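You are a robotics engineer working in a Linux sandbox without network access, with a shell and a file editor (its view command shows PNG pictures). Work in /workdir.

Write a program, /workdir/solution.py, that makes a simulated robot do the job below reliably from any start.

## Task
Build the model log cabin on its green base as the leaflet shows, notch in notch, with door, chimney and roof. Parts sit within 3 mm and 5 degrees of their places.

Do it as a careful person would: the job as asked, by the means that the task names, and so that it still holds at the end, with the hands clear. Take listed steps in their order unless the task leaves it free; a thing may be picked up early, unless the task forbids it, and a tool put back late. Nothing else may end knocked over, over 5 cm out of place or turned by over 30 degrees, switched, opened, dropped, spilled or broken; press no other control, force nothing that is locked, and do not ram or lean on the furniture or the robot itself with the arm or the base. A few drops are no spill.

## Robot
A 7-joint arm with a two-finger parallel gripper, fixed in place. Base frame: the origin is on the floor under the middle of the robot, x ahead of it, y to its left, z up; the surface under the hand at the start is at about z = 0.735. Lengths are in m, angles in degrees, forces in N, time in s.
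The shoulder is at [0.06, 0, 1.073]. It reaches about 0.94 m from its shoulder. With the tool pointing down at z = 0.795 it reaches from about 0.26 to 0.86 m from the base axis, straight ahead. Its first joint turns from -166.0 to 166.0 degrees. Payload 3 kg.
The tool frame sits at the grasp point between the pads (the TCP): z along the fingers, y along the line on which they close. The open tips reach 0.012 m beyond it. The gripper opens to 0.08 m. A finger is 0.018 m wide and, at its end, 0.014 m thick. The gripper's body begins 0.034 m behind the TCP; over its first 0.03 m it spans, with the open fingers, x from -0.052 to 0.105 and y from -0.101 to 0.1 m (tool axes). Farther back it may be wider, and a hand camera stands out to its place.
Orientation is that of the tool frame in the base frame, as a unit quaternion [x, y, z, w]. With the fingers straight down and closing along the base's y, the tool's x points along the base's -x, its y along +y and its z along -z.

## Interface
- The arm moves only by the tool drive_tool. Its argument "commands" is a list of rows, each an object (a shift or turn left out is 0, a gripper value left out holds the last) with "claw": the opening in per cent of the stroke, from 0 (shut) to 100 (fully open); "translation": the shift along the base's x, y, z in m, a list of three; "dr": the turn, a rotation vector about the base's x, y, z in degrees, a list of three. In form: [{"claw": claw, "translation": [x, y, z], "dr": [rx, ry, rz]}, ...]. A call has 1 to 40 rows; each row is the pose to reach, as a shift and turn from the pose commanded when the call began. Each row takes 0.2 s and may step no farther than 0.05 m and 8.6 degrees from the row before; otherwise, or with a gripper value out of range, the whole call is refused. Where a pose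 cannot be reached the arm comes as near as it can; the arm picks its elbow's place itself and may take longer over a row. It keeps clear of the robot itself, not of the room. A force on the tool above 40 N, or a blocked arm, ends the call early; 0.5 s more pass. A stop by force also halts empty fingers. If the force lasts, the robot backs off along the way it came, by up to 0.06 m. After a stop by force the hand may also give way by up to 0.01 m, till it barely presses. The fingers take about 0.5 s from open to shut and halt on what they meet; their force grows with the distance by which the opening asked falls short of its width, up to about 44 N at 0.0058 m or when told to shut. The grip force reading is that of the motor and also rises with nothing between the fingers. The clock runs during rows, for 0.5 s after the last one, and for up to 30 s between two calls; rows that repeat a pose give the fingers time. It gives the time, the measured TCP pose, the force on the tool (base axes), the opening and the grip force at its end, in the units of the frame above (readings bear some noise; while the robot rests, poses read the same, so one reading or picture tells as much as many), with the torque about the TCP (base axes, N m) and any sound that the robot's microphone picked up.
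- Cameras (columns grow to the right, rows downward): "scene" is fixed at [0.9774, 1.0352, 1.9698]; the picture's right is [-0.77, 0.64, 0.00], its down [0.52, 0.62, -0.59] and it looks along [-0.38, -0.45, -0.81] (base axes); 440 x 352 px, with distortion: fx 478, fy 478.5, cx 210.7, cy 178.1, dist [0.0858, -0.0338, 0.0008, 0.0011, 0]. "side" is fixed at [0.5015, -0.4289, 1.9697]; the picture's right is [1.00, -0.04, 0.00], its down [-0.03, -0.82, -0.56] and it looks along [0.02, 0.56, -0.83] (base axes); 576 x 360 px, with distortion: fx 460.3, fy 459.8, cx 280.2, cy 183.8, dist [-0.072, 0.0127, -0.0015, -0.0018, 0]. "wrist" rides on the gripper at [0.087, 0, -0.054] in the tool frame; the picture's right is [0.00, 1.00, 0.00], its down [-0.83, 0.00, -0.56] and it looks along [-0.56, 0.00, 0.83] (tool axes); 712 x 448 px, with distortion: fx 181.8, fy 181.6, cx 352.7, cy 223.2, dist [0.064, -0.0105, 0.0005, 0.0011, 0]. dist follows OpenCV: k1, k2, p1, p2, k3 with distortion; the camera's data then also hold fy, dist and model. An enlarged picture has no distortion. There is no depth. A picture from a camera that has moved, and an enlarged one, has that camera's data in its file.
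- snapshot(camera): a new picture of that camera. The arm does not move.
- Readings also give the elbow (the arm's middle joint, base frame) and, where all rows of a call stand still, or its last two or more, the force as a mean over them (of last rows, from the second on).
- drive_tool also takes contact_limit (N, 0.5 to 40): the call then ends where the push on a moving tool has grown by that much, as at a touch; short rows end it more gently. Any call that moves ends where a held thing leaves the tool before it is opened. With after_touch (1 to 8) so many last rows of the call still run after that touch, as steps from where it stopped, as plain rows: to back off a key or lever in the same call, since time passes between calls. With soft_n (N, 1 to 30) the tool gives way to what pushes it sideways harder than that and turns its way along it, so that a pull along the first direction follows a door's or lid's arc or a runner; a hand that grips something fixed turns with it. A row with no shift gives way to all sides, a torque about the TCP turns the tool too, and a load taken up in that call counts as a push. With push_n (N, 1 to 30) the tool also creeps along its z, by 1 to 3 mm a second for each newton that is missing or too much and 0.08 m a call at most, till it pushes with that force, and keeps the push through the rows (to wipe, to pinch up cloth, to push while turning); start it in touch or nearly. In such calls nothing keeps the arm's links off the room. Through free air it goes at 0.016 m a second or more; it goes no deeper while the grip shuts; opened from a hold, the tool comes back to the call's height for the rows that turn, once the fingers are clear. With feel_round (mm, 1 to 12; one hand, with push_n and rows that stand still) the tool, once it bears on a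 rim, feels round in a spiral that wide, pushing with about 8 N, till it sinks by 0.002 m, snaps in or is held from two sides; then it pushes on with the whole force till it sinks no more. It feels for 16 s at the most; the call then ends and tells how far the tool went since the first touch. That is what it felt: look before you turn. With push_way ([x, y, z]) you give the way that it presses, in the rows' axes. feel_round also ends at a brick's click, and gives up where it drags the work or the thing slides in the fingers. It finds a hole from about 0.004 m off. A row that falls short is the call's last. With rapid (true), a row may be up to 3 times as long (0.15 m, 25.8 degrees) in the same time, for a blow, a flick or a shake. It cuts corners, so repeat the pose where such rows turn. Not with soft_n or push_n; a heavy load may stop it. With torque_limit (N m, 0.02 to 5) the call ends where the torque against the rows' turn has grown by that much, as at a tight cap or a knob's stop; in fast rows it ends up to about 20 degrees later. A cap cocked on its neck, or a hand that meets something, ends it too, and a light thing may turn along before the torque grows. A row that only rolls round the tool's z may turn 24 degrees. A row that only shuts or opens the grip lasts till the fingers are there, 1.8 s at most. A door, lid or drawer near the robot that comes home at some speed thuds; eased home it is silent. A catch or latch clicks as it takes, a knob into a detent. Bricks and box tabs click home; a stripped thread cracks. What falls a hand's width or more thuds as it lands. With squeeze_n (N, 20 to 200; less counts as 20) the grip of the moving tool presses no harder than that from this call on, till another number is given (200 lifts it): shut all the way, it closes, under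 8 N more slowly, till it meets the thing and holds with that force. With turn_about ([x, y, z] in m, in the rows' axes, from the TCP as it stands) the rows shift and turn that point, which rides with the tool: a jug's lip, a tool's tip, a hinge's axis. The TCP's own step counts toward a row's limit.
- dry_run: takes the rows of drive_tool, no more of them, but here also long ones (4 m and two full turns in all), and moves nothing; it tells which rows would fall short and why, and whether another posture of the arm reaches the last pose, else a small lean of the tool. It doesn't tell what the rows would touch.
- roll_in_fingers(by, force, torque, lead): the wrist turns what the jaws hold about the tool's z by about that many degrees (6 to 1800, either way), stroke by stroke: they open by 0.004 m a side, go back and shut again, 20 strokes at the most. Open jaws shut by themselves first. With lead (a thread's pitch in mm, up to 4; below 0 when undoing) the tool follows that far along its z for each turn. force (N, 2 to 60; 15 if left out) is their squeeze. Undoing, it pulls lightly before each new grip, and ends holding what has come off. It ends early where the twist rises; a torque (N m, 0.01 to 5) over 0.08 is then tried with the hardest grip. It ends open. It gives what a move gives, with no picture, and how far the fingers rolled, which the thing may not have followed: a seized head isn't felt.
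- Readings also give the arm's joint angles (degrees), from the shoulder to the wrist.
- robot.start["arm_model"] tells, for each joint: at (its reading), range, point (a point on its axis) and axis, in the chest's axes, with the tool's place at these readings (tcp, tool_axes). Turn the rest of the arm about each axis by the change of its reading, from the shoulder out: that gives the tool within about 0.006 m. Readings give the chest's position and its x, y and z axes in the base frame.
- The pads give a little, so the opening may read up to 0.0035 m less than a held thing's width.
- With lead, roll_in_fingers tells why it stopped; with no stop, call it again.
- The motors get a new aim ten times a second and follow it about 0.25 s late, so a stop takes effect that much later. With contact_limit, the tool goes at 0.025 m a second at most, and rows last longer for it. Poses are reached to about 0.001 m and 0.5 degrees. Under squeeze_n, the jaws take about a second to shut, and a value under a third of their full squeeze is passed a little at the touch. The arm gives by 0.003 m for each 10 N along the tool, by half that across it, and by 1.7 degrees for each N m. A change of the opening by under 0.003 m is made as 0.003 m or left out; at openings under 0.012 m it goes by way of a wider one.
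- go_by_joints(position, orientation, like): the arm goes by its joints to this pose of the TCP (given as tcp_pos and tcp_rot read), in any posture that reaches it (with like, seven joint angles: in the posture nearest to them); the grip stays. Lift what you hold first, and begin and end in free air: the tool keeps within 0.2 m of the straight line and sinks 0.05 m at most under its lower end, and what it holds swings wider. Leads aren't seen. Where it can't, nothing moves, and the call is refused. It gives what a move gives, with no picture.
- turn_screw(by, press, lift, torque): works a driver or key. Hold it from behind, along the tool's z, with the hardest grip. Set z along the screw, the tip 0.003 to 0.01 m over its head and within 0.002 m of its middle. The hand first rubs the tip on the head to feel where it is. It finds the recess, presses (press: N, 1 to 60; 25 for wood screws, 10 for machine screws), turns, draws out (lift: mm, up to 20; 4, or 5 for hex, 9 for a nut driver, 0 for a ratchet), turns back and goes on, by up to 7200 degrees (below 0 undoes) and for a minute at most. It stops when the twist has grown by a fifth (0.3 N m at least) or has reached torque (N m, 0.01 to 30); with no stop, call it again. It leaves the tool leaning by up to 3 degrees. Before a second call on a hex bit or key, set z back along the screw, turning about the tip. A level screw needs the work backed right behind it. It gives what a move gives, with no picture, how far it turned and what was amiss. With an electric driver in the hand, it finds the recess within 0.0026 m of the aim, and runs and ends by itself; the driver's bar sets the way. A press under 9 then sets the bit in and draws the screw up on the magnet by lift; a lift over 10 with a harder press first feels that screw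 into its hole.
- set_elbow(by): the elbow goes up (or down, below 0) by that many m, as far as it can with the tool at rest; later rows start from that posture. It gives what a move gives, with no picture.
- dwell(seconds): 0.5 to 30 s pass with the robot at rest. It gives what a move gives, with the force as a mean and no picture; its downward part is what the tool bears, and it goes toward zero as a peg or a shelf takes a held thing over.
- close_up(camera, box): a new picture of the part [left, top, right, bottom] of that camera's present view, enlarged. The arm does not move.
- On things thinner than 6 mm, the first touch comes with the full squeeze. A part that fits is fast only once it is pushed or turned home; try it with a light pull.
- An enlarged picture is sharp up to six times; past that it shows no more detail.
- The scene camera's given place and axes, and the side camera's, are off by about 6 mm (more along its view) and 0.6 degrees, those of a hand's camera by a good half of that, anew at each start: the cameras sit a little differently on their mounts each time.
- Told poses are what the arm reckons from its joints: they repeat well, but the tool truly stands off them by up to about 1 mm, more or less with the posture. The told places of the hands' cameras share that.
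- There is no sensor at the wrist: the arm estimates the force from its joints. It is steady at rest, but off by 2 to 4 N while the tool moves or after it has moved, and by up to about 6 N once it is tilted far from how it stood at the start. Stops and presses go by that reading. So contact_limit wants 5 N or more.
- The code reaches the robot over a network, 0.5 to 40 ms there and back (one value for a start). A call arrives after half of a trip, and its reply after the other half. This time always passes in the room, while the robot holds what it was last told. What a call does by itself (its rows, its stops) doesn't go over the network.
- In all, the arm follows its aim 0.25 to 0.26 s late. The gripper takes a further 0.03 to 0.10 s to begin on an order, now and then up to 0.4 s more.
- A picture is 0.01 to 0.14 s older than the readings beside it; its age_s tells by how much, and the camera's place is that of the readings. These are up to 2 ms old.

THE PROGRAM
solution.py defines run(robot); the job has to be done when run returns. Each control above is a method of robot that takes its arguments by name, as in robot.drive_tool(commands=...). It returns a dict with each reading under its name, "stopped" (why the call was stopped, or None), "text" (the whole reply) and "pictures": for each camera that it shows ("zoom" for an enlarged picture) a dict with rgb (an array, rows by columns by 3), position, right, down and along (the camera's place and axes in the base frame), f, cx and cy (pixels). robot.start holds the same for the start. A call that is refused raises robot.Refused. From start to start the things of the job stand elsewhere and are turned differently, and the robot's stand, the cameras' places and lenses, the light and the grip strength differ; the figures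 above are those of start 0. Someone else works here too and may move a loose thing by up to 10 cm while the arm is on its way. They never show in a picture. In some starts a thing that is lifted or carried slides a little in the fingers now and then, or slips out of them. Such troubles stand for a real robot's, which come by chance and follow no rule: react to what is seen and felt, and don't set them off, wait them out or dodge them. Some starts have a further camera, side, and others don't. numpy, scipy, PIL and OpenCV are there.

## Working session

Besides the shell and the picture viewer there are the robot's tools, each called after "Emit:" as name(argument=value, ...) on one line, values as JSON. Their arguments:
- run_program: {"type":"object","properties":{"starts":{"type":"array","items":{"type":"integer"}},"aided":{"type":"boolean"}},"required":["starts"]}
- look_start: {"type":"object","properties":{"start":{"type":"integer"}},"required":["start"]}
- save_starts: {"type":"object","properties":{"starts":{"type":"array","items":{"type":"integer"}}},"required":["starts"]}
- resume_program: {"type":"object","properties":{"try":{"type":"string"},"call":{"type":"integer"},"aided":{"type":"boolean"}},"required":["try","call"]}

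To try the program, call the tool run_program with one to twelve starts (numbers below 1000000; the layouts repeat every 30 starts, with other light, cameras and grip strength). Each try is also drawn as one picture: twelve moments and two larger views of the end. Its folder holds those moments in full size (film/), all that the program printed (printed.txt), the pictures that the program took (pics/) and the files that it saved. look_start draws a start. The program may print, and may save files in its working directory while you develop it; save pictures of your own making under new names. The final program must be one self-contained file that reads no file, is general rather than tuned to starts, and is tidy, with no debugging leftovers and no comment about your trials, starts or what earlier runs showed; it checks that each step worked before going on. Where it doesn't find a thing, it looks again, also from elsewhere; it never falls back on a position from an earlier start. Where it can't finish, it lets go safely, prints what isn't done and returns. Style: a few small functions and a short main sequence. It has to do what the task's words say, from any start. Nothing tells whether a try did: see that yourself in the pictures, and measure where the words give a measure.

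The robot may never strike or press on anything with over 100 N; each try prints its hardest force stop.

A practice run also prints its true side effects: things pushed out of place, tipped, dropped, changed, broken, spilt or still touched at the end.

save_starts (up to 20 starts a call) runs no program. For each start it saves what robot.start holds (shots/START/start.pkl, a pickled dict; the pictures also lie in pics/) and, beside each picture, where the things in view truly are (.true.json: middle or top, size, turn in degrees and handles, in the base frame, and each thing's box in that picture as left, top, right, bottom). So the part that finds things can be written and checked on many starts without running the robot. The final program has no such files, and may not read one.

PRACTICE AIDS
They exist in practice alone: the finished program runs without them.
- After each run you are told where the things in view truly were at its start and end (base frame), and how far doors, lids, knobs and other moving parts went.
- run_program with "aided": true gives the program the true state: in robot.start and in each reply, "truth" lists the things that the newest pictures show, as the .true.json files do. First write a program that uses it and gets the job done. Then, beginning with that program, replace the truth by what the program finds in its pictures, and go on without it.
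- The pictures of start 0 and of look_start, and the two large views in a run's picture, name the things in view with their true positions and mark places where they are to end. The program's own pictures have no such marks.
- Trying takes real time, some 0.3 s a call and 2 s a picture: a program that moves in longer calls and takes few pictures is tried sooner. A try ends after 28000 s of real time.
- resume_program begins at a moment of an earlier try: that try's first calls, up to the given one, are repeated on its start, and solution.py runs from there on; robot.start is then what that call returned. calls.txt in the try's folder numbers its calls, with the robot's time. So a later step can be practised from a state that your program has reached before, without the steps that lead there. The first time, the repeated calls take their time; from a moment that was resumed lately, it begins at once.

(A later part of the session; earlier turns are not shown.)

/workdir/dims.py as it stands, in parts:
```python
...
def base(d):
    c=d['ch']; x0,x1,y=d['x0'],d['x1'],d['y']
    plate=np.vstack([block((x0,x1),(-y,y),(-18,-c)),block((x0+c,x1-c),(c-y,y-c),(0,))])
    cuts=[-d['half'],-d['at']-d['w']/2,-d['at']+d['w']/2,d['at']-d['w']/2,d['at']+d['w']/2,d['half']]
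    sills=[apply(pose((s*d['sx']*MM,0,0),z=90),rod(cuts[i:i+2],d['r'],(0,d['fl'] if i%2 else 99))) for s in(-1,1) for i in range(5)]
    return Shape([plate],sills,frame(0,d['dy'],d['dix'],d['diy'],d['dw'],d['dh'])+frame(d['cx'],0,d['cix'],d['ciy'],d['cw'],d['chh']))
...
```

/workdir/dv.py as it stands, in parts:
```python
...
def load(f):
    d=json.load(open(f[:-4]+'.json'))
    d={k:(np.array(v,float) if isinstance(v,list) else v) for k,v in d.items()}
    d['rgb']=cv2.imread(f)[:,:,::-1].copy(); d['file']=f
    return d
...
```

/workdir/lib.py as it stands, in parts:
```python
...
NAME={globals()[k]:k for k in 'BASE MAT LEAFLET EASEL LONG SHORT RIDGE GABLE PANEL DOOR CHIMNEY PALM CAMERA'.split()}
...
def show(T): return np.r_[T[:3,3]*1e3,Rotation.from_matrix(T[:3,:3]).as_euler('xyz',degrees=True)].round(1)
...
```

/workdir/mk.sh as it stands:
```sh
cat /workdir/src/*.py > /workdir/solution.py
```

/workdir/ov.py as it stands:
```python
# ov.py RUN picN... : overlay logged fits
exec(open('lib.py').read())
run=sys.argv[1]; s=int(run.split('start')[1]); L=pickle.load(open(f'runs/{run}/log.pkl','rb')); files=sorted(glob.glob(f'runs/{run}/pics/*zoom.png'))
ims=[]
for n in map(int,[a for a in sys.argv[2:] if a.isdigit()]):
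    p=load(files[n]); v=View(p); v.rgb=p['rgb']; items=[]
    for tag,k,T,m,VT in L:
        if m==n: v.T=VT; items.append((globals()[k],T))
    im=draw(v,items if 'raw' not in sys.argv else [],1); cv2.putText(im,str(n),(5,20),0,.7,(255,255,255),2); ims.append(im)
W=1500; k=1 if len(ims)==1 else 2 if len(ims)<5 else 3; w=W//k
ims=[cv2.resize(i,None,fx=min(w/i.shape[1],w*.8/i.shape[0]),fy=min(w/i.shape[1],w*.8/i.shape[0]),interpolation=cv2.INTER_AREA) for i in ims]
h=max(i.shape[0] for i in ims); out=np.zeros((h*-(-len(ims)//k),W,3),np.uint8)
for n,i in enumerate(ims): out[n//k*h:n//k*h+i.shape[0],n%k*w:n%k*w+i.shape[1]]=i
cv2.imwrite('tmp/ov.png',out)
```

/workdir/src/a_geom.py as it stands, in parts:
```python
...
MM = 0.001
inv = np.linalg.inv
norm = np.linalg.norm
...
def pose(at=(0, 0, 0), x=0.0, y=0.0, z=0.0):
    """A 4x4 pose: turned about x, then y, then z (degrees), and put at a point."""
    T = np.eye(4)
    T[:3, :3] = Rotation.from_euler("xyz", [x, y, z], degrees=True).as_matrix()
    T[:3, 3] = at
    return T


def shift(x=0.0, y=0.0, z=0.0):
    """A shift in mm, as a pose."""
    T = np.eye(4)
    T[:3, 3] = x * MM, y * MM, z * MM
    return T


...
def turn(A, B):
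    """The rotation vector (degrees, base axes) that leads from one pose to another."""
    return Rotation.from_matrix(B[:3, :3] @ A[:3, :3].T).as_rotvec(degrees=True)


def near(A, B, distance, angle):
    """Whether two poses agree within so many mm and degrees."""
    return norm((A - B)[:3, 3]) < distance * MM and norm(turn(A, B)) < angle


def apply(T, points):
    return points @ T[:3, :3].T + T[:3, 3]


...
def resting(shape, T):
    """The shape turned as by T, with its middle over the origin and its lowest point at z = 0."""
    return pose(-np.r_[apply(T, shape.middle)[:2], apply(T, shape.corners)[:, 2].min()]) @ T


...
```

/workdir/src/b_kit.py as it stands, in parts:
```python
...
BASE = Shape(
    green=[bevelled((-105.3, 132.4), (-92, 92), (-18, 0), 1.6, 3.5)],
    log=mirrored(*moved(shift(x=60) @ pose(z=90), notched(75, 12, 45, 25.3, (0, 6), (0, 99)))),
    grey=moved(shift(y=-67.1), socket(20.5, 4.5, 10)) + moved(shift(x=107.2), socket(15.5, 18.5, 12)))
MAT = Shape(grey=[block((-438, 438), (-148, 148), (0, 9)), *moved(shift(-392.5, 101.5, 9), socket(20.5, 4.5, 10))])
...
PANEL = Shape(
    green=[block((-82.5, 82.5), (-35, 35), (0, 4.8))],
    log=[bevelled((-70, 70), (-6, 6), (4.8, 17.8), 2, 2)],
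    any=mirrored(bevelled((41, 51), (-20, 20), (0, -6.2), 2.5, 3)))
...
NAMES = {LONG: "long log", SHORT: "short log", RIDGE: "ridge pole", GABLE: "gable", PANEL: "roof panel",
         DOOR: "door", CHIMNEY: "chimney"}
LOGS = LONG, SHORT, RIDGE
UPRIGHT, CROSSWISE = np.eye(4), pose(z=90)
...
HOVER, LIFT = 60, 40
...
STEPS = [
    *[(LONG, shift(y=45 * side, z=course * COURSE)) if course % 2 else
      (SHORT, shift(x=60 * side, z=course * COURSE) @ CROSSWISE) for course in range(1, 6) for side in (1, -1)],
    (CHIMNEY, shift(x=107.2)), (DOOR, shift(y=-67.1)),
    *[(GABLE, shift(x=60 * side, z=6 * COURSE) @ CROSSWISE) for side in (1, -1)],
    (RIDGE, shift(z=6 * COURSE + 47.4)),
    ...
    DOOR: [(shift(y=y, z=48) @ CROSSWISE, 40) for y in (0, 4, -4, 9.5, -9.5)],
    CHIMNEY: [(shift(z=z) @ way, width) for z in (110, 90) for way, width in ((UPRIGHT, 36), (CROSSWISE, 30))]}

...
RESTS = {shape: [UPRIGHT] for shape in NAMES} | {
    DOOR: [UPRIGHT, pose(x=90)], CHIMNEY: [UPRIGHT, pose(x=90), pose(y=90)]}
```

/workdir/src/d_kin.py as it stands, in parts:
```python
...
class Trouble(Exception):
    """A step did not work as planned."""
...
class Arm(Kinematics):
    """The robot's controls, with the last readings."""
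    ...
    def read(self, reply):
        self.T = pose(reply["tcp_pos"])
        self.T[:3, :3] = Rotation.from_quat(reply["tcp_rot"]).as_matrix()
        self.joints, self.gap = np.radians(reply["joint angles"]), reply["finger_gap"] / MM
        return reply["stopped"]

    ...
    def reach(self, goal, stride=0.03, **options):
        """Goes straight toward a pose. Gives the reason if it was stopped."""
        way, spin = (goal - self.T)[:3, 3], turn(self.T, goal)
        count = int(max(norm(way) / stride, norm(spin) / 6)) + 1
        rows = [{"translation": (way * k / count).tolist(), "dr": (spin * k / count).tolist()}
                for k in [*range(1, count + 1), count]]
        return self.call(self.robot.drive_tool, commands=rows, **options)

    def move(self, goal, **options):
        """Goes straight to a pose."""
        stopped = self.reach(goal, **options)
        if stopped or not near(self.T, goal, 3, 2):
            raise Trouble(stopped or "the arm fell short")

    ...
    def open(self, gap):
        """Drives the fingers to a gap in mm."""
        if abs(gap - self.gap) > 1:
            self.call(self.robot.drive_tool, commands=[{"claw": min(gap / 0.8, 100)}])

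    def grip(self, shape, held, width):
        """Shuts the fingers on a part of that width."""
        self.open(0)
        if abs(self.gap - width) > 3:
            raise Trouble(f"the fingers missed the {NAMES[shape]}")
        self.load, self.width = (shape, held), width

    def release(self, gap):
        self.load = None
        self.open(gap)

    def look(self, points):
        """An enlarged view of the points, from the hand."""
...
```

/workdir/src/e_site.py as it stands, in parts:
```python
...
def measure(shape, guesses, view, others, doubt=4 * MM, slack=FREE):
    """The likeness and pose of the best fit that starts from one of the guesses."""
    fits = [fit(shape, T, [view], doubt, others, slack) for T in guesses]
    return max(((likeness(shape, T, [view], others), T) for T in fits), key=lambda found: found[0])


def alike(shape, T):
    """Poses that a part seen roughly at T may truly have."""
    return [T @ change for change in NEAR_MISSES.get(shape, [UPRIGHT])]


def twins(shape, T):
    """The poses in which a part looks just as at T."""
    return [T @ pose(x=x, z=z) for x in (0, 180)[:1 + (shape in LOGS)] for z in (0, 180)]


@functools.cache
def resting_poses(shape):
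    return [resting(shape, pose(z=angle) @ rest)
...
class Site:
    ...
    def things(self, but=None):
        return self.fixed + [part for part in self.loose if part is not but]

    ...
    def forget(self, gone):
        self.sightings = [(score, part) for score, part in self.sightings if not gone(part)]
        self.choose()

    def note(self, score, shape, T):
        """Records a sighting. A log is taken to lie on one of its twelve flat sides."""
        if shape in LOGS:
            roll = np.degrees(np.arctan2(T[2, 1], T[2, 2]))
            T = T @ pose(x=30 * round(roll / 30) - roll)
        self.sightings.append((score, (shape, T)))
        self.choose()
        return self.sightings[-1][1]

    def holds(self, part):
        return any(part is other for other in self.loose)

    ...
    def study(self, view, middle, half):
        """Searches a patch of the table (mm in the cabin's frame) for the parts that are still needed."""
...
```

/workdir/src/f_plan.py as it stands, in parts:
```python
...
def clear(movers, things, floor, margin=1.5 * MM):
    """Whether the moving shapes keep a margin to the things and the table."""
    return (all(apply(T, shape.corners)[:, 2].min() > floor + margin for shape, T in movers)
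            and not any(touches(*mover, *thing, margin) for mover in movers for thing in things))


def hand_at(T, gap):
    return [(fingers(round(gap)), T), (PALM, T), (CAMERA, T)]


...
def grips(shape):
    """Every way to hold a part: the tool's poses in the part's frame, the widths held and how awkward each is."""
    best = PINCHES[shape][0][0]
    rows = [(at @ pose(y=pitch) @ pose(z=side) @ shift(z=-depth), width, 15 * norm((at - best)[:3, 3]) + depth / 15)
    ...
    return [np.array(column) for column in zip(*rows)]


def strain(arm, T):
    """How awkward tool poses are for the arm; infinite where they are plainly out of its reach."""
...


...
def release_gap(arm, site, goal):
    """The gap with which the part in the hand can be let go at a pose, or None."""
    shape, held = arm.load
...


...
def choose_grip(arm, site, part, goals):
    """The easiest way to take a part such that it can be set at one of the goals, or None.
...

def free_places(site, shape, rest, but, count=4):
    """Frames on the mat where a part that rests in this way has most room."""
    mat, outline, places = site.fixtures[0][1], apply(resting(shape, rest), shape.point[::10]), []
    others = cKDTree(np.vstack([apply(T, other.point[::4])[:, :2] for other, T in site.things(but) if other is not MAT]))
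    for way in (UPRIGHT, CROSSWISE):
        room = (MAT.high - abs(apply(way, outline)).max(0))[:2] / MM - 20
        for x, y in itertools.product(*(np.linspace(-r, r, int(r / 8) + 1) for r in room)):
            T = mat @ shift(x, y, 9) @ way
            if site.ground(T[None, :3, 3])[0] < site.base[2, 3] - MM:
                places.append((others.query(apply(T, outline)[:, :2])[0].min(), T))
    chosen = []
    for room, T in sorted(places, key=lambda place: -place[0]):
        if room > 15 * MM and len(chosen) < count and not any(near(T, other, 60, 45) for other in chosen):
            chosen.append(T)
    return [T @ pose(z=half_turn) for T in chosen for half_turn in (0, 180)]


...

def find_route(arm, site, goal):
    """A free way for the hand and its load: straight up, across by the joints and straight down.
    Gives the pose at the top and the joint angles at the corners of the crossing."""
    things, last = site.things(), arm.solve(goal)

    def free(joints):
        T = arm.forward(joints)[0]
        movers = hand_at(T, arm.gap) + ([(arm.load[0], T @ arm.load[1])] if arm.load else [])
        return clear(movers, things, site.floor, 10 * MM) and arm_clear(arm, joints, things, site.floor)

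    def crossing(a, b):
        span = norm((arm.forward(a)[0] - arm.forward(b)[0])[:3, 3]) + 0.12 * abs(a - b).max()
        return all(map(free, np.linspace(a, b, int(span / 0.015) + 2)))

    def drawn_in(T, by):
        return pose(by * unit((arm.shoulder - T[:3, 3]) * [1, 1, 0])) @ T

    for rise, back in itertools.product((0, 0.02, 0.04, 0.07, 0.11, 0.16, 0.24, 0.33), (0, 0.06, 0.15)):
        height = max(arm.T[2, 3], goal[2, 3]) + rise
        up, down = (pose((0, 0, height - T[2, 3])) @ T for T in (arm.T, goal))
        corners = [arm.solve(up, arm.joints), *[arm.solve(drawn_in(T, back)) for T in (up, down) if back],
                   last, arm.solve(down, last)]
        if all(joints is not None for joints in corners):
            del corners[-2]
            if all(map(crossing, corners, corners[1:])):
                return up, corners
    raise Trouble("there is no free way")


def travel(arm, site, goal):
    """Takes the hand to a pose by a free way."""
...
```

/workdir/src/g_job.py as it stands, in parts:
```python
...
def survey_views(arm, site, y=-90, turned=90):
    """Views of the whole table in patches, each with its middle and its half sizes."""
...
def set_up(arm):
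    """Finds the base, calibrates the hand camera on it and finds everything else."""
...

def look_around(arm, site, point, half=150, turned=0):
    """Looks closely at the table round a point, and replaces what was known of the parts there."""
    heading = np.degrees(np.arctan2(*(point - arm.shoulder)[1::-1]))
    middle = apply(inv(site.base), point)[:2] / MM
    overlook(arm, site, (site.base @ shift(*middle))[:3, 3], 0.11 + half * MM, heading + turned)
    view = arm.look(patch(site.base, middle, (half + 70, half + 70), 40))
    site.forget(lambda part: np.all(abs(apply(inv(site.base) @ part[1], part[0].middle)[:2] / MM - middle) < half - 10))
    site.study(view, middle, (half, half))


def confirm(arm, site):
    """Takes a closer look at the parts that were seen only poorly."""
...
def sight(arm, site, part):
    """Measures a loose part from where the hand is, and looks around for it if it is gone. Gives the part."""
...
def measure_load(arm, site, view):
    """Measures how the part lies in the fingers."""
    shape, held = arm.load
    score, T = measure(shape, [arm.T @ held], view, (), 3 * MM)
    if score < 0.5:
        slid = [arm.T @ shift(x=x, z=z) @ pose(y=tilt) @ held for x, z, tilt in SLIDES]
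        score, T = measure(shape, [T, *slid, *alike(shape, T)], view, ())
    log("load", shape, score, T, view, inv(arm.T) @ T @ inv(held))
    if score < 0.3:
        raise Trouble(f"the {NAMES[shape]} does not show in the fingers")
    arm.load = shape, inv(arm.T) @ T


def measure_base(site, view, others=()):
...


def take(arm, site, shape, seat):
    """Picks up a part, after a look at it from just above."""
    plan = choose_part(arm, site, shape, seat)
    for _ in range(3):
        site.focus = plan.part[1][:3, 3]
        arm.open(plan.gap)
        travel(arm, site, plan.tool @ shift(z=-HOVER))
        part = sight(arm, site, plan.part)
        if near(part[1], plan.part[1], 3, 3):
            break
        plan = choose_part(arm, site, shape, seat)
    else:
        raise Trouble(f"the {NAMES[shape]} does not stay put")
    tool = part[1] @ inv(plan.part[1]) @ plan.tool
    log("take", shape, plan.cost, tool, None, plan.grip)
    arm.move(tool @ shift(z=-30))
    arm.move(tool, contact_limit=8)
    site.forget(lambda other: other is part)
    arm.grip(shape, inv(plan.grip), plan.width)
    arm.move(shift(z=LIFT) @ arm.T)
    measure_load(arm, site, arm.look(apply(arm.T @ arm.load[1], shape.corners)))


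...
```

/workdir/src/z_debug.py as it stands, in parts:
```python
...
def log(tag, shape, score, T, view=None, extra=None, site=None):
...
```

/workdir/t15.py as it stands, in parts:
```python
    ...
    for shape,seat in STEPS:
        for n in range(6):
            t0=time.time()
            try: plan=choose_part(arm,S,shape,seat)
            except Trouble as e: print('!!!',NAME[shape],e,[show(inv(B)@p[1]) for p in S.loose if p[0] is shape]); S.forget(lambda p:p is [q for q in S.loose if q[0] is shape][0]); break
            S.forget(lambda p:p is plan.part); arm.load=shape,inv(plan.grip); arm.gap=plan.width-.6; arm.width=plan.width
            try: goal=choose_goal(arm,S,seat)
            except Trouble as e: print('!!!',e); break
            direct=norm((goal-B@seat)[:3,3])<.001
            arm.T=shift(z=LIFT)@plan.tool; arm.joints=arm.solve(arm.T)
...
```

```bash
cd /workdir && python - <<'E'
p='src/f_plan.py'; s=open(p).read()
a=s.index("def free_places("); b=s.index("def find_route(")
new='''def free_places(site, shape, rest, count=4):
    """Frames on the mat, well away from the cabin, where a part that rests in this way has most room."""
    mat, outline, places = site.fixtures[0][1], apply(resting(shape, rest), shape.point[::10]), []
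    others = cKDTree(np.vstack([apply(T, other.point[::4])[:, :2] for other, T in site.things() if other is not MAT]))
    for way in (UPRIGHT, CROSSWISE):
        room = (MAT.high - abs(apply(way, outline)).max(0))[:2] / MM - 15
        for x, y in itertools.product(*(np.linspace(-r, r, int(r / 5) + 1) for r in room)):
            T = mat @ shift(x, y, 9) @ way
            if abs((inv(site.base) @ T)[0, 3]) > 225 * MM:
                places.append((others.query(apply(T, outline)[:, :2])[0].min(), T))
    chosen = []
    for room, T in sorted(places, key=lambda place: -place[0]):
        if room > 15 * MM and len(chosen) < count and not any(near(T, other, 60, 45) for other in chosen):
            chosen.append(T)
    return [T @ pose(z=half_turn) @ resting(shape, rest) for T in chosen for half_turn in (0, 180)]


def seatings(site, shape, seat):
    """Lists of poses in which a part may be let go into its seat, the best first. Where the arm cannot
    lean as far as the roof does, a panel is set on its upper edge and tips on to the slope."""
    tilts = (0, 7, 14, 21) if shape is PANEL else (0,)
    return [twins(shape, site.base @ seat @ shift(y=35 + tilt / 14) @ pose(x=-tilt) @ shift(y=-35)) for tilt in tilts]


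def destinations(arm, site, shape, seat):
    """Lists of poses to bring a part to, the best first: its seat, else a free place on the mat from which
    it can be seated or where a log lies less rolled. Let go just past a flat side, a log rolls on to that side."""
    seats = [] if seat is None else seatings(site, shape, seat)
    yield from seats
    for rest in RESTS[shape]:
        places = [place for place in free_places(site, shape, rest)
                  if not seats or any(choose_grip(arm, site, (shape, place), goals) for goals in seats)]
        if places and shape not in LOGS:
            yield [shift(z=0.5) @ place for place in places]
        elif places:
            for roll, rise in itertools.product((0, 8, 30, 38, 60, 68, 90), (0.5, 4)):
                yield [shift(z=rise) @ place @ pose(x=x) for place in places for x in {roll, -roll, 180 + roll, 180 - roll}]


def choose_part(arm, site, parts, seat):
    """The plan for that one of the like parts which is easiest to bring nearer to the seat."""
    for goals in destinations(arm, site, parts[0][0], seat):
        plans = [plan for part in parts if (plan := choose_grip(arm, site, part, goals))]
        if plans:
            return min(plans, key=lambda plan: plan.cost)
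    raise Trouble(f"no {NAMES[parts[0][0]]} can be gripped")


def choose_goal(arm, site, seat):
    """The best pose to which the part in the hand can be brought."""
    shape, held = arm.load
    for goals in destinations(arm, site, shape, seat):
        for goal in sorted(goals, key=lambda goal: strain(arm, goal @ inv(held))):
            if np.isfinite(strain(arm, goal @ inv(held))) and release_gap(arm, site, goal):
                return goal
    raise Trouble(f"there is no place for the {NAMES[shape]}")


def hemmed_in(site, part, things):
    """Whether these things leave the hand no room straight over a part's middle."""
    poses, widths, awkward = grips(part[0])
    tools = part[1] @ poses
    plain = np.flatnonzero((tools[:, 2, 2] < -0.97) & (awkward < 0.6))
    return len(plain) and not any(clear(hand_at(tools[k], widths[k] + 10), things, site.floor) for k in plain)


'''
s=s[:a]+new+s[b:]
open(p,'w').write(s)

p='src/e_site.py'; s=open(p).read()
s=s.replace('''@functools.cache
def resting_poses''','''def squared(shape, T, normal):
    """A log turned about its axis till one of its twelve flat sides faces that way."""
    _, y, z = normal @ T[:3, :3]
    roll = np.degrees(np.arctan2(y, z))
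    return T @ pose(x=30 * round(roll / 30) - roll) if shape in LOGS else T


@functools.cache
def resting_poses''')
s=s.replace('''        """Records a sighting. A log is taken to lie on one of its twelve flat sides."""
        if shape in LOGS:
            roll = np.degrees(np.arctan2(T[2, 1], T[2, 2]))
            T = T @ pose(x=30 * round(roll / 30) - roll)
        self.sightings.append((score, (shape, T)))
''','''        """Records a sighting and gives the part."""
        self.sightings.append((score, (shape, squared(shape, T, UPRIGHT[2, :3]))))
''')
s=s.replace('''    def holds(self, part):''','''    def parts(self, shape):
        return [part for part in self.loose if part[0] is shape]

    def holds(self, part):''')
open(p,'w').write(s)

p='src/g_job.py'; s=open(p).read()
a=s.index("def take(")
s=s[:a]+'''def take(arm, site, parts, seat):
    """Picks up the handiest of some like parts, after a look at it from just above."""
    plan = choose_part(arm, site, parts, seat)
    shape = plan.part[0]
    for _ in range(3):
        site.focus = plan.part[1][:3, 3]
        arm.open(plan.gap)
        travel(arm, site, plan.tool @ shift(z=-HOVER))
        part = sight(arm, site, plan.part)
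        if near(part[1], plan.part[1], 3, 3):
            break
        plan = choose_part(arm, site, [part], seat)
    else:
        raise Trouble(f"the {NAMES[shape]} does not stay put")
    tool = part[1] @ inv(plan.part[1]) @ plan.tool
    log("take", shape, plan.cost, tool, None, plan.grip)
    arm.move(tool @ shift(z=-25))
    arm.move(tool, contact_limit=8)
    site.forget(lambda other: other is part)
    arm.grip(shape, inv(plan.grip), plan.width)
    arm.move(shift(z=LIFT) @ arm.T)
    measure_load(arm, site, arm.look(apply(arm.T @ arm.load[1], shape.corners)))


def line_up(arm, site, goal):
    """Brings the part in the hand just over a pose (in the cabin's frame), by sight of both.
    Gives the tool's pose that puts it there."""
    shape = arm.load[0]
    travel(arm, site, shift(z=25) @ site.base @ goal @ inv(arm.load[1]))
    for _ in range(4):
        view = arm.look(np.vstack([apply(arm.T @ arm.load[1], shape.corners), apply(site.base, BASE.corners)]))
        measure_load(arm, site, view)
        measure_base(site, view, [(shape, arm.T @ arm.load[1])])
        tool = site.base @ goal @ inv(arm.load[1])
        if not release_gap(arm, site, site.base @ goal):
            raise Trouble(f"the fingers have no room to set the {NAMES[shape]} down")
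        steady = norm((tool - arm.T)[:2, 3]) < 2.5 * MM and norm(turn(arm.T, tool)) < 1.5
        arm.move(shift(z=15 if steady else 25) @ tool)
        if steady:
            return tool
    raise Trouble(f"the {NAMES[shape]} does not hold still in the fingers")


def set_down(arm, site, seat):
    """Lowers the part in the hand into the seat, or else on to the mat, and lets it go.
    Tells whether it then sits in the seat."""
    shape, goal = arm.load[0], inv(site.base) @ choose_goal(arm, site, seat)
    site.focus = (site.base @ goal)[:3, 3]
    tool = line_up(arm, site, goal)
    stopped = arm.reach(shift(z=6) @ tool, contact_limit=6) or arm.reach(tool, stride=0.002, contact_limit=6)
    log("down", shape, stopped, arm.T @ arm.load[1], None, inv(tool) @ arm.T)
    if (arm.T - tool)[2, 3] > 2.5 * MM or arm.gap < 4:
        raise Trouble(f"the {NAMES[shape]} does not go down")
    arm.release(release_gap(arm, site, site.base @ goal))
    arm.move(arm.T @ shift(z=-HOVER))
    return seated(arm, site, shape, goal, seat)


def seated(arm, site, shape, goal, seat):
    """Looks at a part that was let go, and tells whether it sits in the seat. If not, it counts as loose."""
    seats = [] if seat is None else twins(shape, seat)
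    goal = next((twin for twin in seats if near(twin, goal, 20, 25)), goal)
    view = arm.look(np.vstack([apply(site.base @ goal, shape.corners), apply(site.base, BASE.corners)]))
    measure_base(site, view, [(shape, site.base @ goal)])
    score, T = measure(shape, alike(shape, site.base @ goal), view, site.fixed, 2 * MM)
    log("seated", shape, score, T, view, inv(site.base @ goal) @ T)
    if score < 0.3:
        raise Trouble(f"the {NAMES[shape]} is not where it was let go")
    if any(near(squared(shape, T, site.base[:3, 2]), site.base @ twin, 2.5, 4) for twin in seats):
        return True
    site.note(score + 0.3, shape, T)
    return False


def recover(arm, site):
    """Backs off after a failed step and looks at what has become of the part."""
    arm.reach(arm.T)
    if arm.load and arm.gap > 4:
        arm.reach(shift(z=LIFT) @ arm.T)
        return
    arm.release(min(arm.gap + 8, 80))
    arm.reach(arm.T @ shift(z=-HOVER))
    look_around(arm, site, site.focus)


def persist(arm, site, step, what):
    """Tries a step till it tells that it has worked."""
    for attempt in range(12):
        try:
            if step(attempt):
                return
        except Trouble as trouble:
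            print(f"Trying again: {trouble}")
            with contextlib.suppress(Trouble):
                recover(arm, site)
    raise Trouble(f"could not {what}")


def make_room(arm, site, shape, seat):
    """Moves those parts aside that the hand could no longer get at once this seat is filled."""
    def step(attempt):
        parts = [part for part in site.loose if hemmed_in(site, part, [*site.fixed, (shape, site.base @ seat)])
                 and not hemmed_in(site, part, site.fixed)]
        if parts and not arm.load and attempt < 4:
            take(arm, site, parts[:1], None)
        return not arm.load or set_down(arm, site, None)
    persist(arm, site, step, "make room")


def build_in(arm, site, shape, seat):
    """Brings a part to its seat, by way of the mat if it has to be gripped anew."""
    def step(attempt):
        if not arm.load:
            if not site.parts(shape) or attempt % 4 == 3:
                survey(arm, site, attempt)
            if not site.parts(shape):
                raise Trouble(f"no {NAMES[shape]} is in sight")
            take(arm, site, site.parts(shape), seat)
        return set_down(arm, site, seat)
    persist(arm, site, step, f"seat the {NAMES[shape]}")
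    site.built.append((shape, seat))


def run(robot):
    arm = Arm(robot)
    site = set_up(arm)
    log("setup", BASE, 0, site.base, None, arm.mount, site)
    for shape, seat in STEPS:
        make_room(arm, site, shape, seat)
        build_in(arm, site, shape, seat)
    arm.move(shift(z=100) @ arm.T)
'''
s=s.replace("    arm.load = shape, inv(arm.T) @ T\n","    arm.load = shape, inv(arm.T) @ squared(shape, T, arm.T[:3, 1])\n")
s=s.replace('''def look_around(''','''def survey(arm, site, attempt):
    """Searches the whole table anew, at each attempt from elsewhere."""
    patches = survey_views(arm, site, *[(-90, 90), (-40, 0), (-40, 180)][attempt % 3])
    site.forget(lambda part: True)
    for found in patches[:-1]:
        site.study(*found)
    confirm(arm, site)


def look_around(''')
open(p,'w').write(s)
s=open('t15.py').read()
s=s.replace("plan=choose_part(arm,S,shape,seat)","plan=choose_part(arm,S,S.parts(shape),seat)").replace("direct=norm((goal-B@seat)[:3,3])<.001","direct=norm((goal-B@seat)[:3,3])<.02")
s=s.replace("""        for n in range(6):
""","""        t0=time.time()
        for part in [part for part in S.loose if hemmed_in(S, part, [*S.fixed, (shape, S.base @ seat)]) and not hemmed_in(S, part, S.fixed)]:
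            plan=choose_part(arm,S,[part],None); S.forget(lambda p:p is plan.part); arm.load=part[0],inv(plan.grip); arm.width=plan.width
            goal=choose_goal(arm,S,None); S.note(1,part[0],goal); print('room',len(S.built),NAME[part[0]],show(inv(B)@part[1]),show(inv(B)@goal),f'{time.time()-t0:.1f}s')
        if not S.parts(shape): print('!!! missing',NAME[shape]); S.built.append((shape,seat)); continue
        for n in range(6):
""")
open('t15.py','w').write(s)
E
sh mk.sh; (time python t15.py 0 10 12 > tmp/a.txt 2>&1 & python t15.py 1 7 16 18 > tmp/b.txt 2>&1; wait); cat tmp/a.txt tmp/b.txt | cut -c1-190
```

```text
== 0
room 5 RIDGE [  12.1 -159.9  -10.1   -0.    -0.3    0. ] [-325.5 -174.1   -7.6    0.1    0.    -0. ] 0.3s
LONG [-393.   135.1  -10.1    0.     3.   144.7] lean 13 15 39 [-85.1   0.    7.7 180.   15.  180. ]  (52, 4) 0.3s
PANEL [-457.9  -42.   -15.3    1.2    6.2  170.1] lean 6 29 28 [ -0.   0.  19. 180.   0. 180.]  (123, 4) 0.4s
== 10
room 7 RIDGE [ -36.6 -184.9  -10.    -0.     0.2   22.5] [-325.7 -134.4   -8.     0.1   -0.     0. ] 0.3s
LONG [-236.8 -213.3  -14.    30.    -1.     2.7] lean 12 30 39 [  0.    4.    6.9 150.    0.    0. ]  (80, 2) 0.5s
LONG [-394.5  146.9  -10.7   60.     3.4   16.2] lean 24 30 39 [-83.    4.    6.9 150.    0.    0. ]  (72, 4) 0.4s
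!!! CHIMNEY no chimney can be gripped [array([463.6,  52.5, -11.9,  14.8,  87.7,  19.2])]
PANEL [ 461.5 -109.1  -15.4    3.6    5.7   20.5] lean 7 29 28 [ -0.   0.  19. 180.   0. 180.]  (123, 4) 0.3s
== 12
LONG [-228.    80.    -5.6 -180.     0.5    0.4] lean 6 0 39 [ 0.  0. -8.  0.  0.  0.]  (52, 2) 0.2s
LONG [-203.4 -218.2  -14.8   -0.     0.2  176.7] lean 12 0 33 [ -0.   0.   8. 180.   0. 180.]  (61, 2) 0.2s
CHIMNEY [421.5  71.1 -17.9  -0.1  -0.1 165.6] lean 60 60 46 [  0.    3.5  92.  180.   60.   90. ] [-239.7 -165.   -16.1   -0.     0.1  -90. ] (110, 4) 1.2s
DOOR [-379.8   50.9  -17.7   -1.     0.5    1.4] lean 14 15 56 [  -0.    -5.    51.9 -180.    15.   -90. ]  (73, 2) 0.7s
PANEL [439.7 -94.7 -14.5   2.5  -6.8 162.2] lean 7 8 28 [ -0.   0.  19. 180.   0. 180.]  (138, 2) 2.1s
PANEL [-457.7  -52.1  -15.2    1.1    6.4  162.1] lean 7 29 28 [-25.   0.  19. 180.   0. 180.]  (120, 4) 0.4s
== 1
room 5 RIDGE [  12.  -159.9   -9.4   -0.    -0.6    0. ] [-316.7 -173.9   -8.5    0.1   -0.    -0.1] 0.3s
LONG [-228.2   80.9   -5.9   -0.    -0.2   -0.1] lean 15 15 39 [-85.1   0.    7.7 180.  -15.    0. ]  (53, 2) 0.3s
LONG [ -68.5 -225.9  -14.2   90.     0.2    2.7] lean 6 22 39 [ 0.  8. -0. 90.  0.  0.] [-291.4  -59.    -0.8   68.1   -0.    -0.1] (20, 2) 7.4s
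LONG [-291.4  -59.    -6.1   60.    -0.    -0.1] lean 0 22 39 [  0.    6.9   4.  120.    0.    0. ] [-291.4  -59.    -0.8   38.1   -0.    -0.1] (0, 2) 18.3s
!!! CHIMNEY no chimney can be gripped [array([441.4,  42.7, -17.9,   0. ,  -0. , 135.7])]
PANEL [467.2 -94.  -15.5   0.5   6.1  53.1] lean 6 29 28 [ -0.   0.  19. 180.   0. 180.]  (123, 4) 0.4s
== 7
room 5 RIDGE [  12.3 -159.8  -10.     0.    -0.2    0. ] [ 239.2 -114.4   -8.1    0.1   -0.    -0. ] 0.3s
!!! LONG no long log can be gripped [array([-621.7,  259.7,   -9.6,   90. ,    3.8,   92.6])]
CHIMNEY [477.1 -23.1 -12.1   6.2  88.1  16.2] lean 28 60 52 [ -3.5   0.   92.  180.   60.  180. ]  (83, 2) 0.1s
GABLE [-235.5   28.8   -3.2   26.    -1.9   -0.9] lean 26 0 30.5 [ -0.   0.  35. 180.   0.   0.]  (66, 4) 0.2s
== 16
!!! LONG no long log can be gripped [array([-228.1,   80. ,   -6. ,    0. ,   -0.1,   -0.1])]
CHIMNEY [432.1  80.3 -17.9   0.1   0.1 147.8] lean 60 60 46 [  0.    3.5  92.  180.   60.   90. ] [-249.1 -124.9  -15.8   -0.     0.1  -90. ] (160, 2) 1.2s
PANEL [443.6 -71.9  -9.8   1.4   2.4 105.6] lean 28 41 28 [ -4.    0.   21.9 180.   30.  180. ]  (137, 2) 1.7s
PANEL [-432.3 -104.8  -13.5  -22.3   -0.2   89.3] lean 22 29 28 [ -0.   0.  19. 180.   0. 180.]  (123, 4) 0.5s
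== 18
room 5 RIDGE [  12.3 -159.8   -9.1   -0.     1.     0.1] [-243.5    5.7   -7.8    0.1    0.     0. ] 0.3s
LONG [-300.9  154.6  -10.  -180.     3.1   62.5] lean 12 15 39 [-1.   0.  -3.9  0.  15.   0. ]  (96, 4) 0.3s
CHIMNEY [472.8  -5.4 -12.   20.4  87.9  12.7] lean 2 0 52 [ -4.   0. 110. 180. -90.   0.] [ 255.6  -53.     1.  -161.8   89.9  108.2] (20, 2) 3.3s
CHIMNEY [ 255.6  -53.    -0.9 -161.8   89.9  108.2] lean 30 60 52 [ -3.5   0.   92.  180.  -60.    0. ]  (184, 4) 0.7s
PANEL [435.9 -94.7 -15.9   0.3  -5.9 173.8] lean 6 29 28 [ -0.   0.  19. 180.   0. 180.]  (124, 4) 0.3s
real	0m31.138s
user	0m30.891s
sys	0m0.112s
```

```bash
cd /workdir && python - <<'E'
p='src/b_kit.py'; s=open(p).read()
s=s.replace("for z in (110, 90) for way","for z in (105, 65) for way")
open(p,'w').write(s)
E
sh mk.sh; (time python t15.py 1 10 12 > tmp/a.txt 2>&1 & python t15.py 16 18 22 24 26 > tmp/b.txt 2>&1; wait); cat tmp/a.txt tmp/b.txt | grep -v "^room\|PANEL" | cut -c1-190
```

```text
== 1
LONG [-228.2   80.9   -5.9   -0.    -0.2   -0.1] lean 15 15 39 [-85.1   0.    7.7 180.  -15.    0. ]  (53, 2) 0.3s
LONG [ -68.5 -225.9  -14.2   90.     0.2    2.7] lean 6 22 39 [ 0.  8. -0. 90.  0.  0.] [-291.4  -59.    -0.8   68.1   -0.    -0.1] (20, 2) 7.2s
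LONG [-291.4  -59.    -6.1   60.    -0.    -0.1] lean 0 22 39 [  0.    6.9   4.  120.    0.    0. ] [-291.4  -59.    -0.8   38.1   -0.    -0.1] (0, 2) 19.1s
CHIMNEY [441.4  42.7 -17.9   0.   -0.  135.7] lean 15 15 46 [  0.    1.  108.9 180.   15.   90. ]  (43, 2) 0.4s
== 10
LONG [-236.8 -213.3  -14.    30.    -1.     2.7] lean 12 30 39 [  0.    4.    6.9 150.    0.    0. ]  (80, 2) 0.5s
LONG [-394.5  146.9  -10.7   60.     3.4   16.2] lean 24 30 39 [-83.    4.    6.9 150.    0.    0. ]  (72, 4) 0.6s
CHIMNEY [463.6  52.5 -11.9  14.8  87.7  19.2] lean 17 15 52 [ -3.9   0.   64.    0.  -75.  180. ] [294.4 -52.9   1.3 169.3  89.9  79.3] (20, 2) 4.4s
CHIMNEY [294.4 -52.9  -0.8 169.3  89.9  79.3] lean 30 60 52 [ -3.5   0.  107.  180.  -60.    0. ]  (199, 4) 0.7s
== 12
LONG [-228.    80.    -5.6 -180.     0.5    0.4] lean 6 0 39 [ 0.  0. -8.  0.  0.  0.]  (52, 2) 0.2s
LONG [-203.4 -218.2  -14.8   -0.     0.2  176.7] lean 12 0 33 [ -0.   0.   8. 180.   0. 180.]  (61, 2) 0.2s
CHIMNEY [421.5  71.1 -17.9  -0.1  -0.1 165.6] lean 30 30 46 [  0.    2.  108.5 180.   30.   90. ]  (43, 2) 0.3s
DOOR [-379.8   50.9  -17.7   -1.     0.5    1.4] lean 14 15 56 [  -0.    -5.    51.9 -180.    15.   -90. ]  (73, 2) 0.8s
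== 16
!!! LONG no long log can be gripped [array([-228.1,   80. ,   -6. ,    0. ,   -0.1,   -0.1])]
CHIMNEY [432.1  80.3 -17.9   0.1   0.1 147.8] lean 30 30 46 [  0.    2.  108.5 180.   30.   90. ]  (43, 2) 0.3s
== 18
LONG [-300.9  154.6  -10.  -180.     3.1   62.5] lean 12 15 39 [-1.   0.  -3.9  0.  15.   0. ]  (96, 4) 0.3s
CHIMNEY [472.8  -5.4 -12.   20.4  87.9  12.7] lean 2 0 52 [ -4.   0. 105. 180. -90.   0.] [ 255.6  -53.     1.  -161.8   89.9  108.2] (20, 2) 4.0s
CHIMNEY [ 255.6  -53.    -0.9 -161.8   89.9  108.2] lean 30 60 52 [ -3.5   0.  107.  180.  -60.    0. ]  (160, 4) 0.5s
== 22
LONG [-329.2  204.5  -14.3   90.     0.1   18.6] lean 12 22 39 [ 0.  8. -0. 90.  0.  0.] [-230.8 -169.5   -0.8   68.1   -0.    -0.1] (40, 2) 4.9s
LONG [-230.8 -169.5   -6.    60.    -0.    -0.1] lean 0 22 39 [  0.    6.9   4.  120.    0.    0. ] [-230.8 -169.5   -0.8   38.1   -0.    -0.1] (0, 2) 21.1s
== 24
LONG [-390.8  132.4   -9.5   30.     3.4  146.9] lean 18 0 39 [ -0.   0.   8. 180.   0. 180.]  (56, 4) 0.5s
!!! RIDGE no ridge pole can be gripped [array([ -17.6, -185.6,   -9.1,    0. ,   -0.7,  173.6])]
== 26
CHIMNEY [477.4 -22.5 -11.9  13.2  88.   12.9] lean 17 15 52 [ -3.9   0.  104.    0.   75.    0. ] [-170.7    2.7    1.4  -94.    89.9   85.9] (70, 4) 4.4s
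CHIMNEY [-170.7    2.7   -1.   -94.    89.9   85.9] lean 30 60 52 [ -3.5   0.  107.  180.   60.  180. ]  (160, 4) 0.8s
real	1m2.897s
user	1m2.282s
sys	0m0.127s
```

Emit:
run_program(starts=[0], aided=true)

```text
start 0: the program crashed; ended at 433 s after 308 calls; force stops 0; side effects: none; picture: runs/012_start0/film.png
truly, at the start (base frame, m): model cabin base middle [0.541, 0.418, 0.759], turned -45.0 degrees; long toy log middle [0.25, 0.469, 0.756], turned -45.0 degrees; long toy log middle [0.285, 0.504, 0.756], turned -45.0 degrees; short toy log middle [0.589, 0.13, 0.756], turned -45.0 degrees; short toy log middle [0.624, 0.165, 0.756], turned -45.0 degrees; long toy log middle [0.32, 0.54, 0.756], turned -45.0 degrees; long toy log middle [0.356, 0.575, 0.756], turned -45.0 degrees; short toy log middle [0.66, 0.2, 0.756], turned -45.0 degrees; short toy log middle [0.695, 0.236, 0.756], turned -45.0 degrees; long toy log middle [0.391, 0.61, 0.756], turned -45.0 degrees; long toy log middle [0.348, 0.802, 0.752], turned -80.0 degrees; toy gable middle [0.73, 0.271, 0.775], turned -45.0 degrees; toy roof panel middle [0.177, 0.723, 0.752], turned 125.0 degrees; toy gable middle [0.766, 0.306, 0.775], turned -45.0 degrees; toy roof panel middle [0.725, 0.05, 0.756], turned -128.0 degrees; toy ridge pole middle [0.426, 0.306, 0.752], turned -45.0 degrees
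truly, at the end (base frame, m): model cabin base middle [0.541, 0.418, 0.759], turned -45.0 degrees; long toy log middle [0.499, 0.397, 0.774], turned -45.0 degrees; long toy log middle [0.499, 0.396, 0.799], turned -45.0 degrees; short toy log middle [0.573, 0.386, 0.787], turned -135.0 degrees; short toy log middle [0.488, 0.471, 0.787], turned -135.0 degrees; long toy log middle [0.563, 0.46, 0.823], turned -45.0 degrees; long toy log middle [0.563, 0.46, 0.774], turned -45.0 degrees; short toy log middle [0.488, 0.471, 0.811], turned -135.0 degrees; short toy log middle [0.573, 0.386, 0.811], turned -135.0 degrees; long toy log middle [0.563, 0.46, 0.799], turned -45.0 degrees; long toy log middle [0.445, 0.818, 0.747], turned -81.0 degrees; toy gable middle [0.73, 0.271, 0.775], turned -45.0 degrees; toy roof panel middle [0.177, 0.723, 0.752], turned 125.0 degrees; toy gable middle [0.766, 0.306, 0.775], turned -45.0 degrees; toy roof panel middle [0.725, 0.05, 0.756], turned -128.0 degrees; toy ridge pole middle [0.177, 0.536, 0.752], turned -45.0 degrees
] pic47
down short log None [-60.5  -0.4  49.1   0.1   0.1 -89.7] [-0.4  0.2 -0.  -0.1 -0.1 -0.2] 
base  0.42 [-0.5 -0.1 -0.2  0.1 -0.1 -0. ] [-0.1  0.5 -0.3  0.   0.  -0.1] pic48
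seated short log 0.69 [-60.8  -0.3  49.5  -3.2  -0.4 -89.7] [ 0.2 -0.1  0.6 -3.4 -0.5  0.3] pic48
sight long log 0.71 [-228.   -70.2   -6.     0.5   -0.3   -0.1]  pic49
sight long log 0.71 [-227.9  -70.1   -6.7    3.5   -0.1   -0. ]  pic50
take long log 0.28 [-227.9  -70.1   -2.7  180.    -0.1   -0. ] [ -0.   0.   4. 180.   0.   0.] 
load long log 0.59 [-228.4  -70.4   33.5    2.1   -0.1   -0. ] [ 0.1  0.5 -0.6  1.9  0.  -0. ] pic51
load long log 0.58 [-1.7 45.  86.1  2.  -0.2 -0.1] [-0.  -0.   0.1  1.8  0.2  0. ] pic52
base  0.71 [ 0.3  0.2 -0.1  0.1 -0.2 -0.1] [ 0.8  0.3  0.   0.  -0.1 -0.1] pic52
down long log None [-0.  45.  61.6  0.1 -0.3 -0.1] [-0.2  0.1 -0.1  0.   0.1 -0. ] 
base  0.62 [-0.3  0.2  0.2  0.2 -0.2 -0.1] [-0.6 -0.   0.3  0.   0.   0. ] pic53
seated long log 0.69 [-0.  45.1 61.8 -0.5 -0.5 -0.2] [ 0.3  0.1 -0.  -0.6 -0.3 -0.1] pic53
sight long log 0.31 [ 611.5 -173.6  -10.7    6.4    4.8   86.8]  pic54
Trying again: the long log is not where it was
sight long log 0.53 [-393.5  135.5  -10.5    0.5    3.1  144.6]  pic56
take long log 2.79 [-324.1   87.2    1.8  173.9   11.8  -37. ] [-85.1   0.    7.7 180.   15.  180. ] 
Trying again: stopped in row 3: the held thing left the tool; the commanded pose is now the measured one
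Trying again: no long log can be gripped
Trying again: no long log can be gripped
Trying again: no long log can be gripped
Trying again: no long log can be gripped
Trying again: no long log can be gripped
Trying again: a place cannot be looked at
Trying again: no long log can be gripped
Trying again: no long log can be gripped
Trying again: no long log can be gripped
Trying again: there is no free way
Traceback (most recent call last):
  File "solution.py", line 1242, in run
    build_in(arm, site, shape, seat)
    ~~~~~~~~^^^^^^^^^^^^^^^^^^^^^^^^
  File "solution.py", line 1232, in build_in
    persist(arm, site, step, f"seat the {NAMES[shape]}")
    ~~~~~~~^^^^^^^^^^^^^^^^^^^^^^^^^^^^^^^^^^^^^^^^^^^^^
  File "solution.py", line 1208, in persist
    raise Trouble(f"could not {what}")
<run_path>.Trouble: could not seat the long log
```

```bash
cd /workdir; cut -c1-150 runs/012_start0/printed.txt | grep -v "^base\|^load\|^take" | head -70; tail -45 runs/012_start0/calls.txt | head -5; python ov.py 012_start0 54 55 56 57
```

```text
    long log 0.62 [-228.3  -19.7   -5.9   -0.    -0.4   -0.1]
    long log 0.56 [-228.6   30.5   -5.7   -0.    -0.5   -0.4]
    long log 0.56 [-392.6  135.3   -9.8    0.     3.2  144.5]
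    roof panel 0.62 [-457.8  -41.7  -15.2    1.3    6.3  170.1]
    door 0.7 [-379.7   50.7  -17.8    1.3   -0.2 -178.8]
    roof panel 0.61 [ 404.7 -130.2   -9.4   -4.2    2.    96.2]
    short log 0.61 [252.2 -19.9  -6.   -0.    0.1   0. ]
    gable 0.7 [252.3  29.8  -5.9   0.4  -0.3  -0.1]
    gable 0.61 [252.4  79.4  -5.9   0.2  -0.3  -0.2]
    chimney 0.64 [409.4  32.8 -17.8  -0.4  -0.1 114.4]
    long log 0.61 [-227.2 -169.8   -5.4   -0.    -0.5   -0. ]
    long log 0.58 [-227.3 -119.9   -5.    -0.    -0.7   -0.1]
    long log 0.53 [-227.3  -69.7   -4.9  -30.    -0.8   -0.2]
    short log 0.63 [ 251.4 -169.8   -5.6   -0.     0.4    0.1]
    short log 0.58 [250.9 -69.6  -5.   -0.    0.9   0.4]
    short log 0.6 [ 251.  -119.5   -5.3   -0.     0.6    0.2]
    ridge pole 0.58 [  11.6 -159.7   -7.8   -0.    -2.    -0.1]
setup  0 [530.9 427.9 762.1   0.   -0.  -45. ] [ 1.9 -2.5  0.5 -0.   0.2 -0.1] 
sight long log 0.72 [-227.9  -20.3   -6.3   -1.1   -0.3   -0.1]  pic11
down long log None [-0.3 45.3 12.5  0.6  0.   0.1] [-0.4 -0.2  0.1  0.4 -0.1 -0.1] 
seated long log 0.69 [ 0.3 45.4 12.6  0.7 -0.3 -0. ] [ 0.1  0.3 -0.1  0.6 -0.1  0. ] pic14
sight long log 0.71 [-228.1 -169.8   -6.3   -2.7   -0.3   -0.1]  pic15
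down long log None [ -0.1 -44.7  12.8   0.1  -0.2  -0.2] [ 0.  -0.7 -0.8  0.   0.1  0.2] 
seated long log 0.73 [ -0.1 -44.8  12.2   2.8  -0.2  -0.1] [-0.2  0.4  0.2  2.8 -0.1 -0.1] pic18
sight short log 0.68 [ 251.9 -170.4   -6.2    2.7   -0.2   -0. ]  pic19
down short log None [ 59.4   0.   24.9   0.1  -0.1 -90.2] [-0.2  0.2 -0.3  0.   0.1  0.2] 
seated short log 0.7 [ 59.7   0.2  24.8  -3.4  -0.2 -90.2] [-0.1 -0.2  0.4 -3.4 -0.2 -0.2] pic22
sight short log 0.69 [ 251.9 -120.2   -6.3    0.8   -0.1   -0.1]  pic23
down short log None [-60.5   0.1  24.4  -0.1  -0.1 -89.6] [-0.2  0.4  0.1 -0.1  0.1 -0.3] 
seated short log 0.7 [-60.8   0.   24.8  -4.7  -0.2 -89.8] [-0.1 -0.5  0.  -4.6 -0.1  0.1] pic26
sight long log 0.71 [-227.8   30.    -6.2    3.4   -0.1   -0.1]  pic27
down long log None [ 0.2 45.1 36.7 -0.1 -0.1 -0.1] [ 0.1  0.  -0.  -0.1  0.2 -0. ] 
seated long log 0.69 [ 0.4 45.1 37.3 -0.4 -0.5 -0.1] [ 0.5  0.   0.1 -0.5 -0.5 -0. ] pic30
sight ridge pole 0.67 [  12.2 -160.3   -9.5    4.5   -0.4   -0. ]  pic31
down ridge pole None [-326.5 -174.5   -8.2   -0.2   -0.2   -0. ] [-0.6  0.2 -0.1 -0.3  0.2  0. ] 
seated ridge pole 0.62 [-326.6 -174.2   -9.8   -0.8   -0.2   -0.1] [-0.7  0.  -1.6 -0.8 -0.2 -0. ] pic34
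sight long log 0.72 [-227.9 -120.2   -6.4    3.9   -0.2   -0. ]  pic35
down long log None [ -0.  -45.   37.    0.1   0.2  -0. ] [ 0.1 -0.3 -0.4  0.1 -0.3  0.1] 
seated long log 0.68 [  0.1 -44.7  37.2  -0.5  -0.5   0. ] [ 0.4  0.5  0.6 -0.5 -0.4  0.1] pic38
sight short log 0.73 [251.9 -20.7  -6.7  -0.1  -0.    0. ]  pic39
down short log None [ 59.5  -0.2  49.    0.1   0.  -90. ] [-0.1  0.3 -0.2 -0.   0.   0.2] 
seated short log 0.71 [ 59.4  -0.4  49.7  -5.2  -0.9 -89.7] [ 0.2 -0.6  1.3 -5.4 -1.   0.3] pic42
sight short log 0.19 [ 354.9 -271.1   -1.8  -91.4    6.7    0.1]  pic43
Trying again: the short log is not where it was
sight short log 0.73 [252.  -70.3  -6.7   1.4   0.   -0. ]  pic45
down short log None [-60.5  -0.4  49.1   0.1   0.1 -89.7] [-0.4  0.2 -0.  -0.1 -0.1 -0.2] 
seated short log 0.69 [-60.8  -0.3  49.5  -3.2  -0.4 -89.7] [ 0.2 -0.1  0.6 -3.4 -0.5  0.3] pic48
sight long log 0.71 [-228.   -70.2   -6.     0.5   -0.3   -0.1]  pic49
sight long log 0.71 [-227.9  -70.1   -6.7    3.5   -0.1   -0. ]  pic50
down long log None [-0.  45.  61.6  0.1 -0.3 -0.1] [-0.2  0.1 -0.1  0.   0.1 -0. ] 
seated long log 0.69 [-0.  45.1 61.8 -0.5 -0.5 -0.2] [ 0.3  0.1 -0.  -0.6 -0.3 -0.1] pic53
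sight long log 0.31 [ 611.5 -173.6  -10.7    6.4    4.8   86.8]  pic54
Trying again: the long log is not where it was
sight long log 0.53 [-393.5  135.5  -10.5    0.5    3.1  144.6]  pic56
Trying again: stopped in row 3: the held thing left the tool; the commanded pose is now the measured one
Trying again: no long log can be gripped
Trying again: no long log can be gripped
Trying again: no long log can be gripped
Trying again: no long log can be gripped
Trying again: no long log can be gripped
Trying again: a place cannot be looked at
Trying again: no long log can be gripped
Trying again: no long log can be gripped
Trying again: no long log can be gripped
Trying again: there is no free way
Traceback (most recent call last):
264 354.1 s drive_tool
265 355.0 s drive_tool
266 356.3 s drive_tool
267 357.1 s go_by_joints
268 358.4 s drive_tool
```

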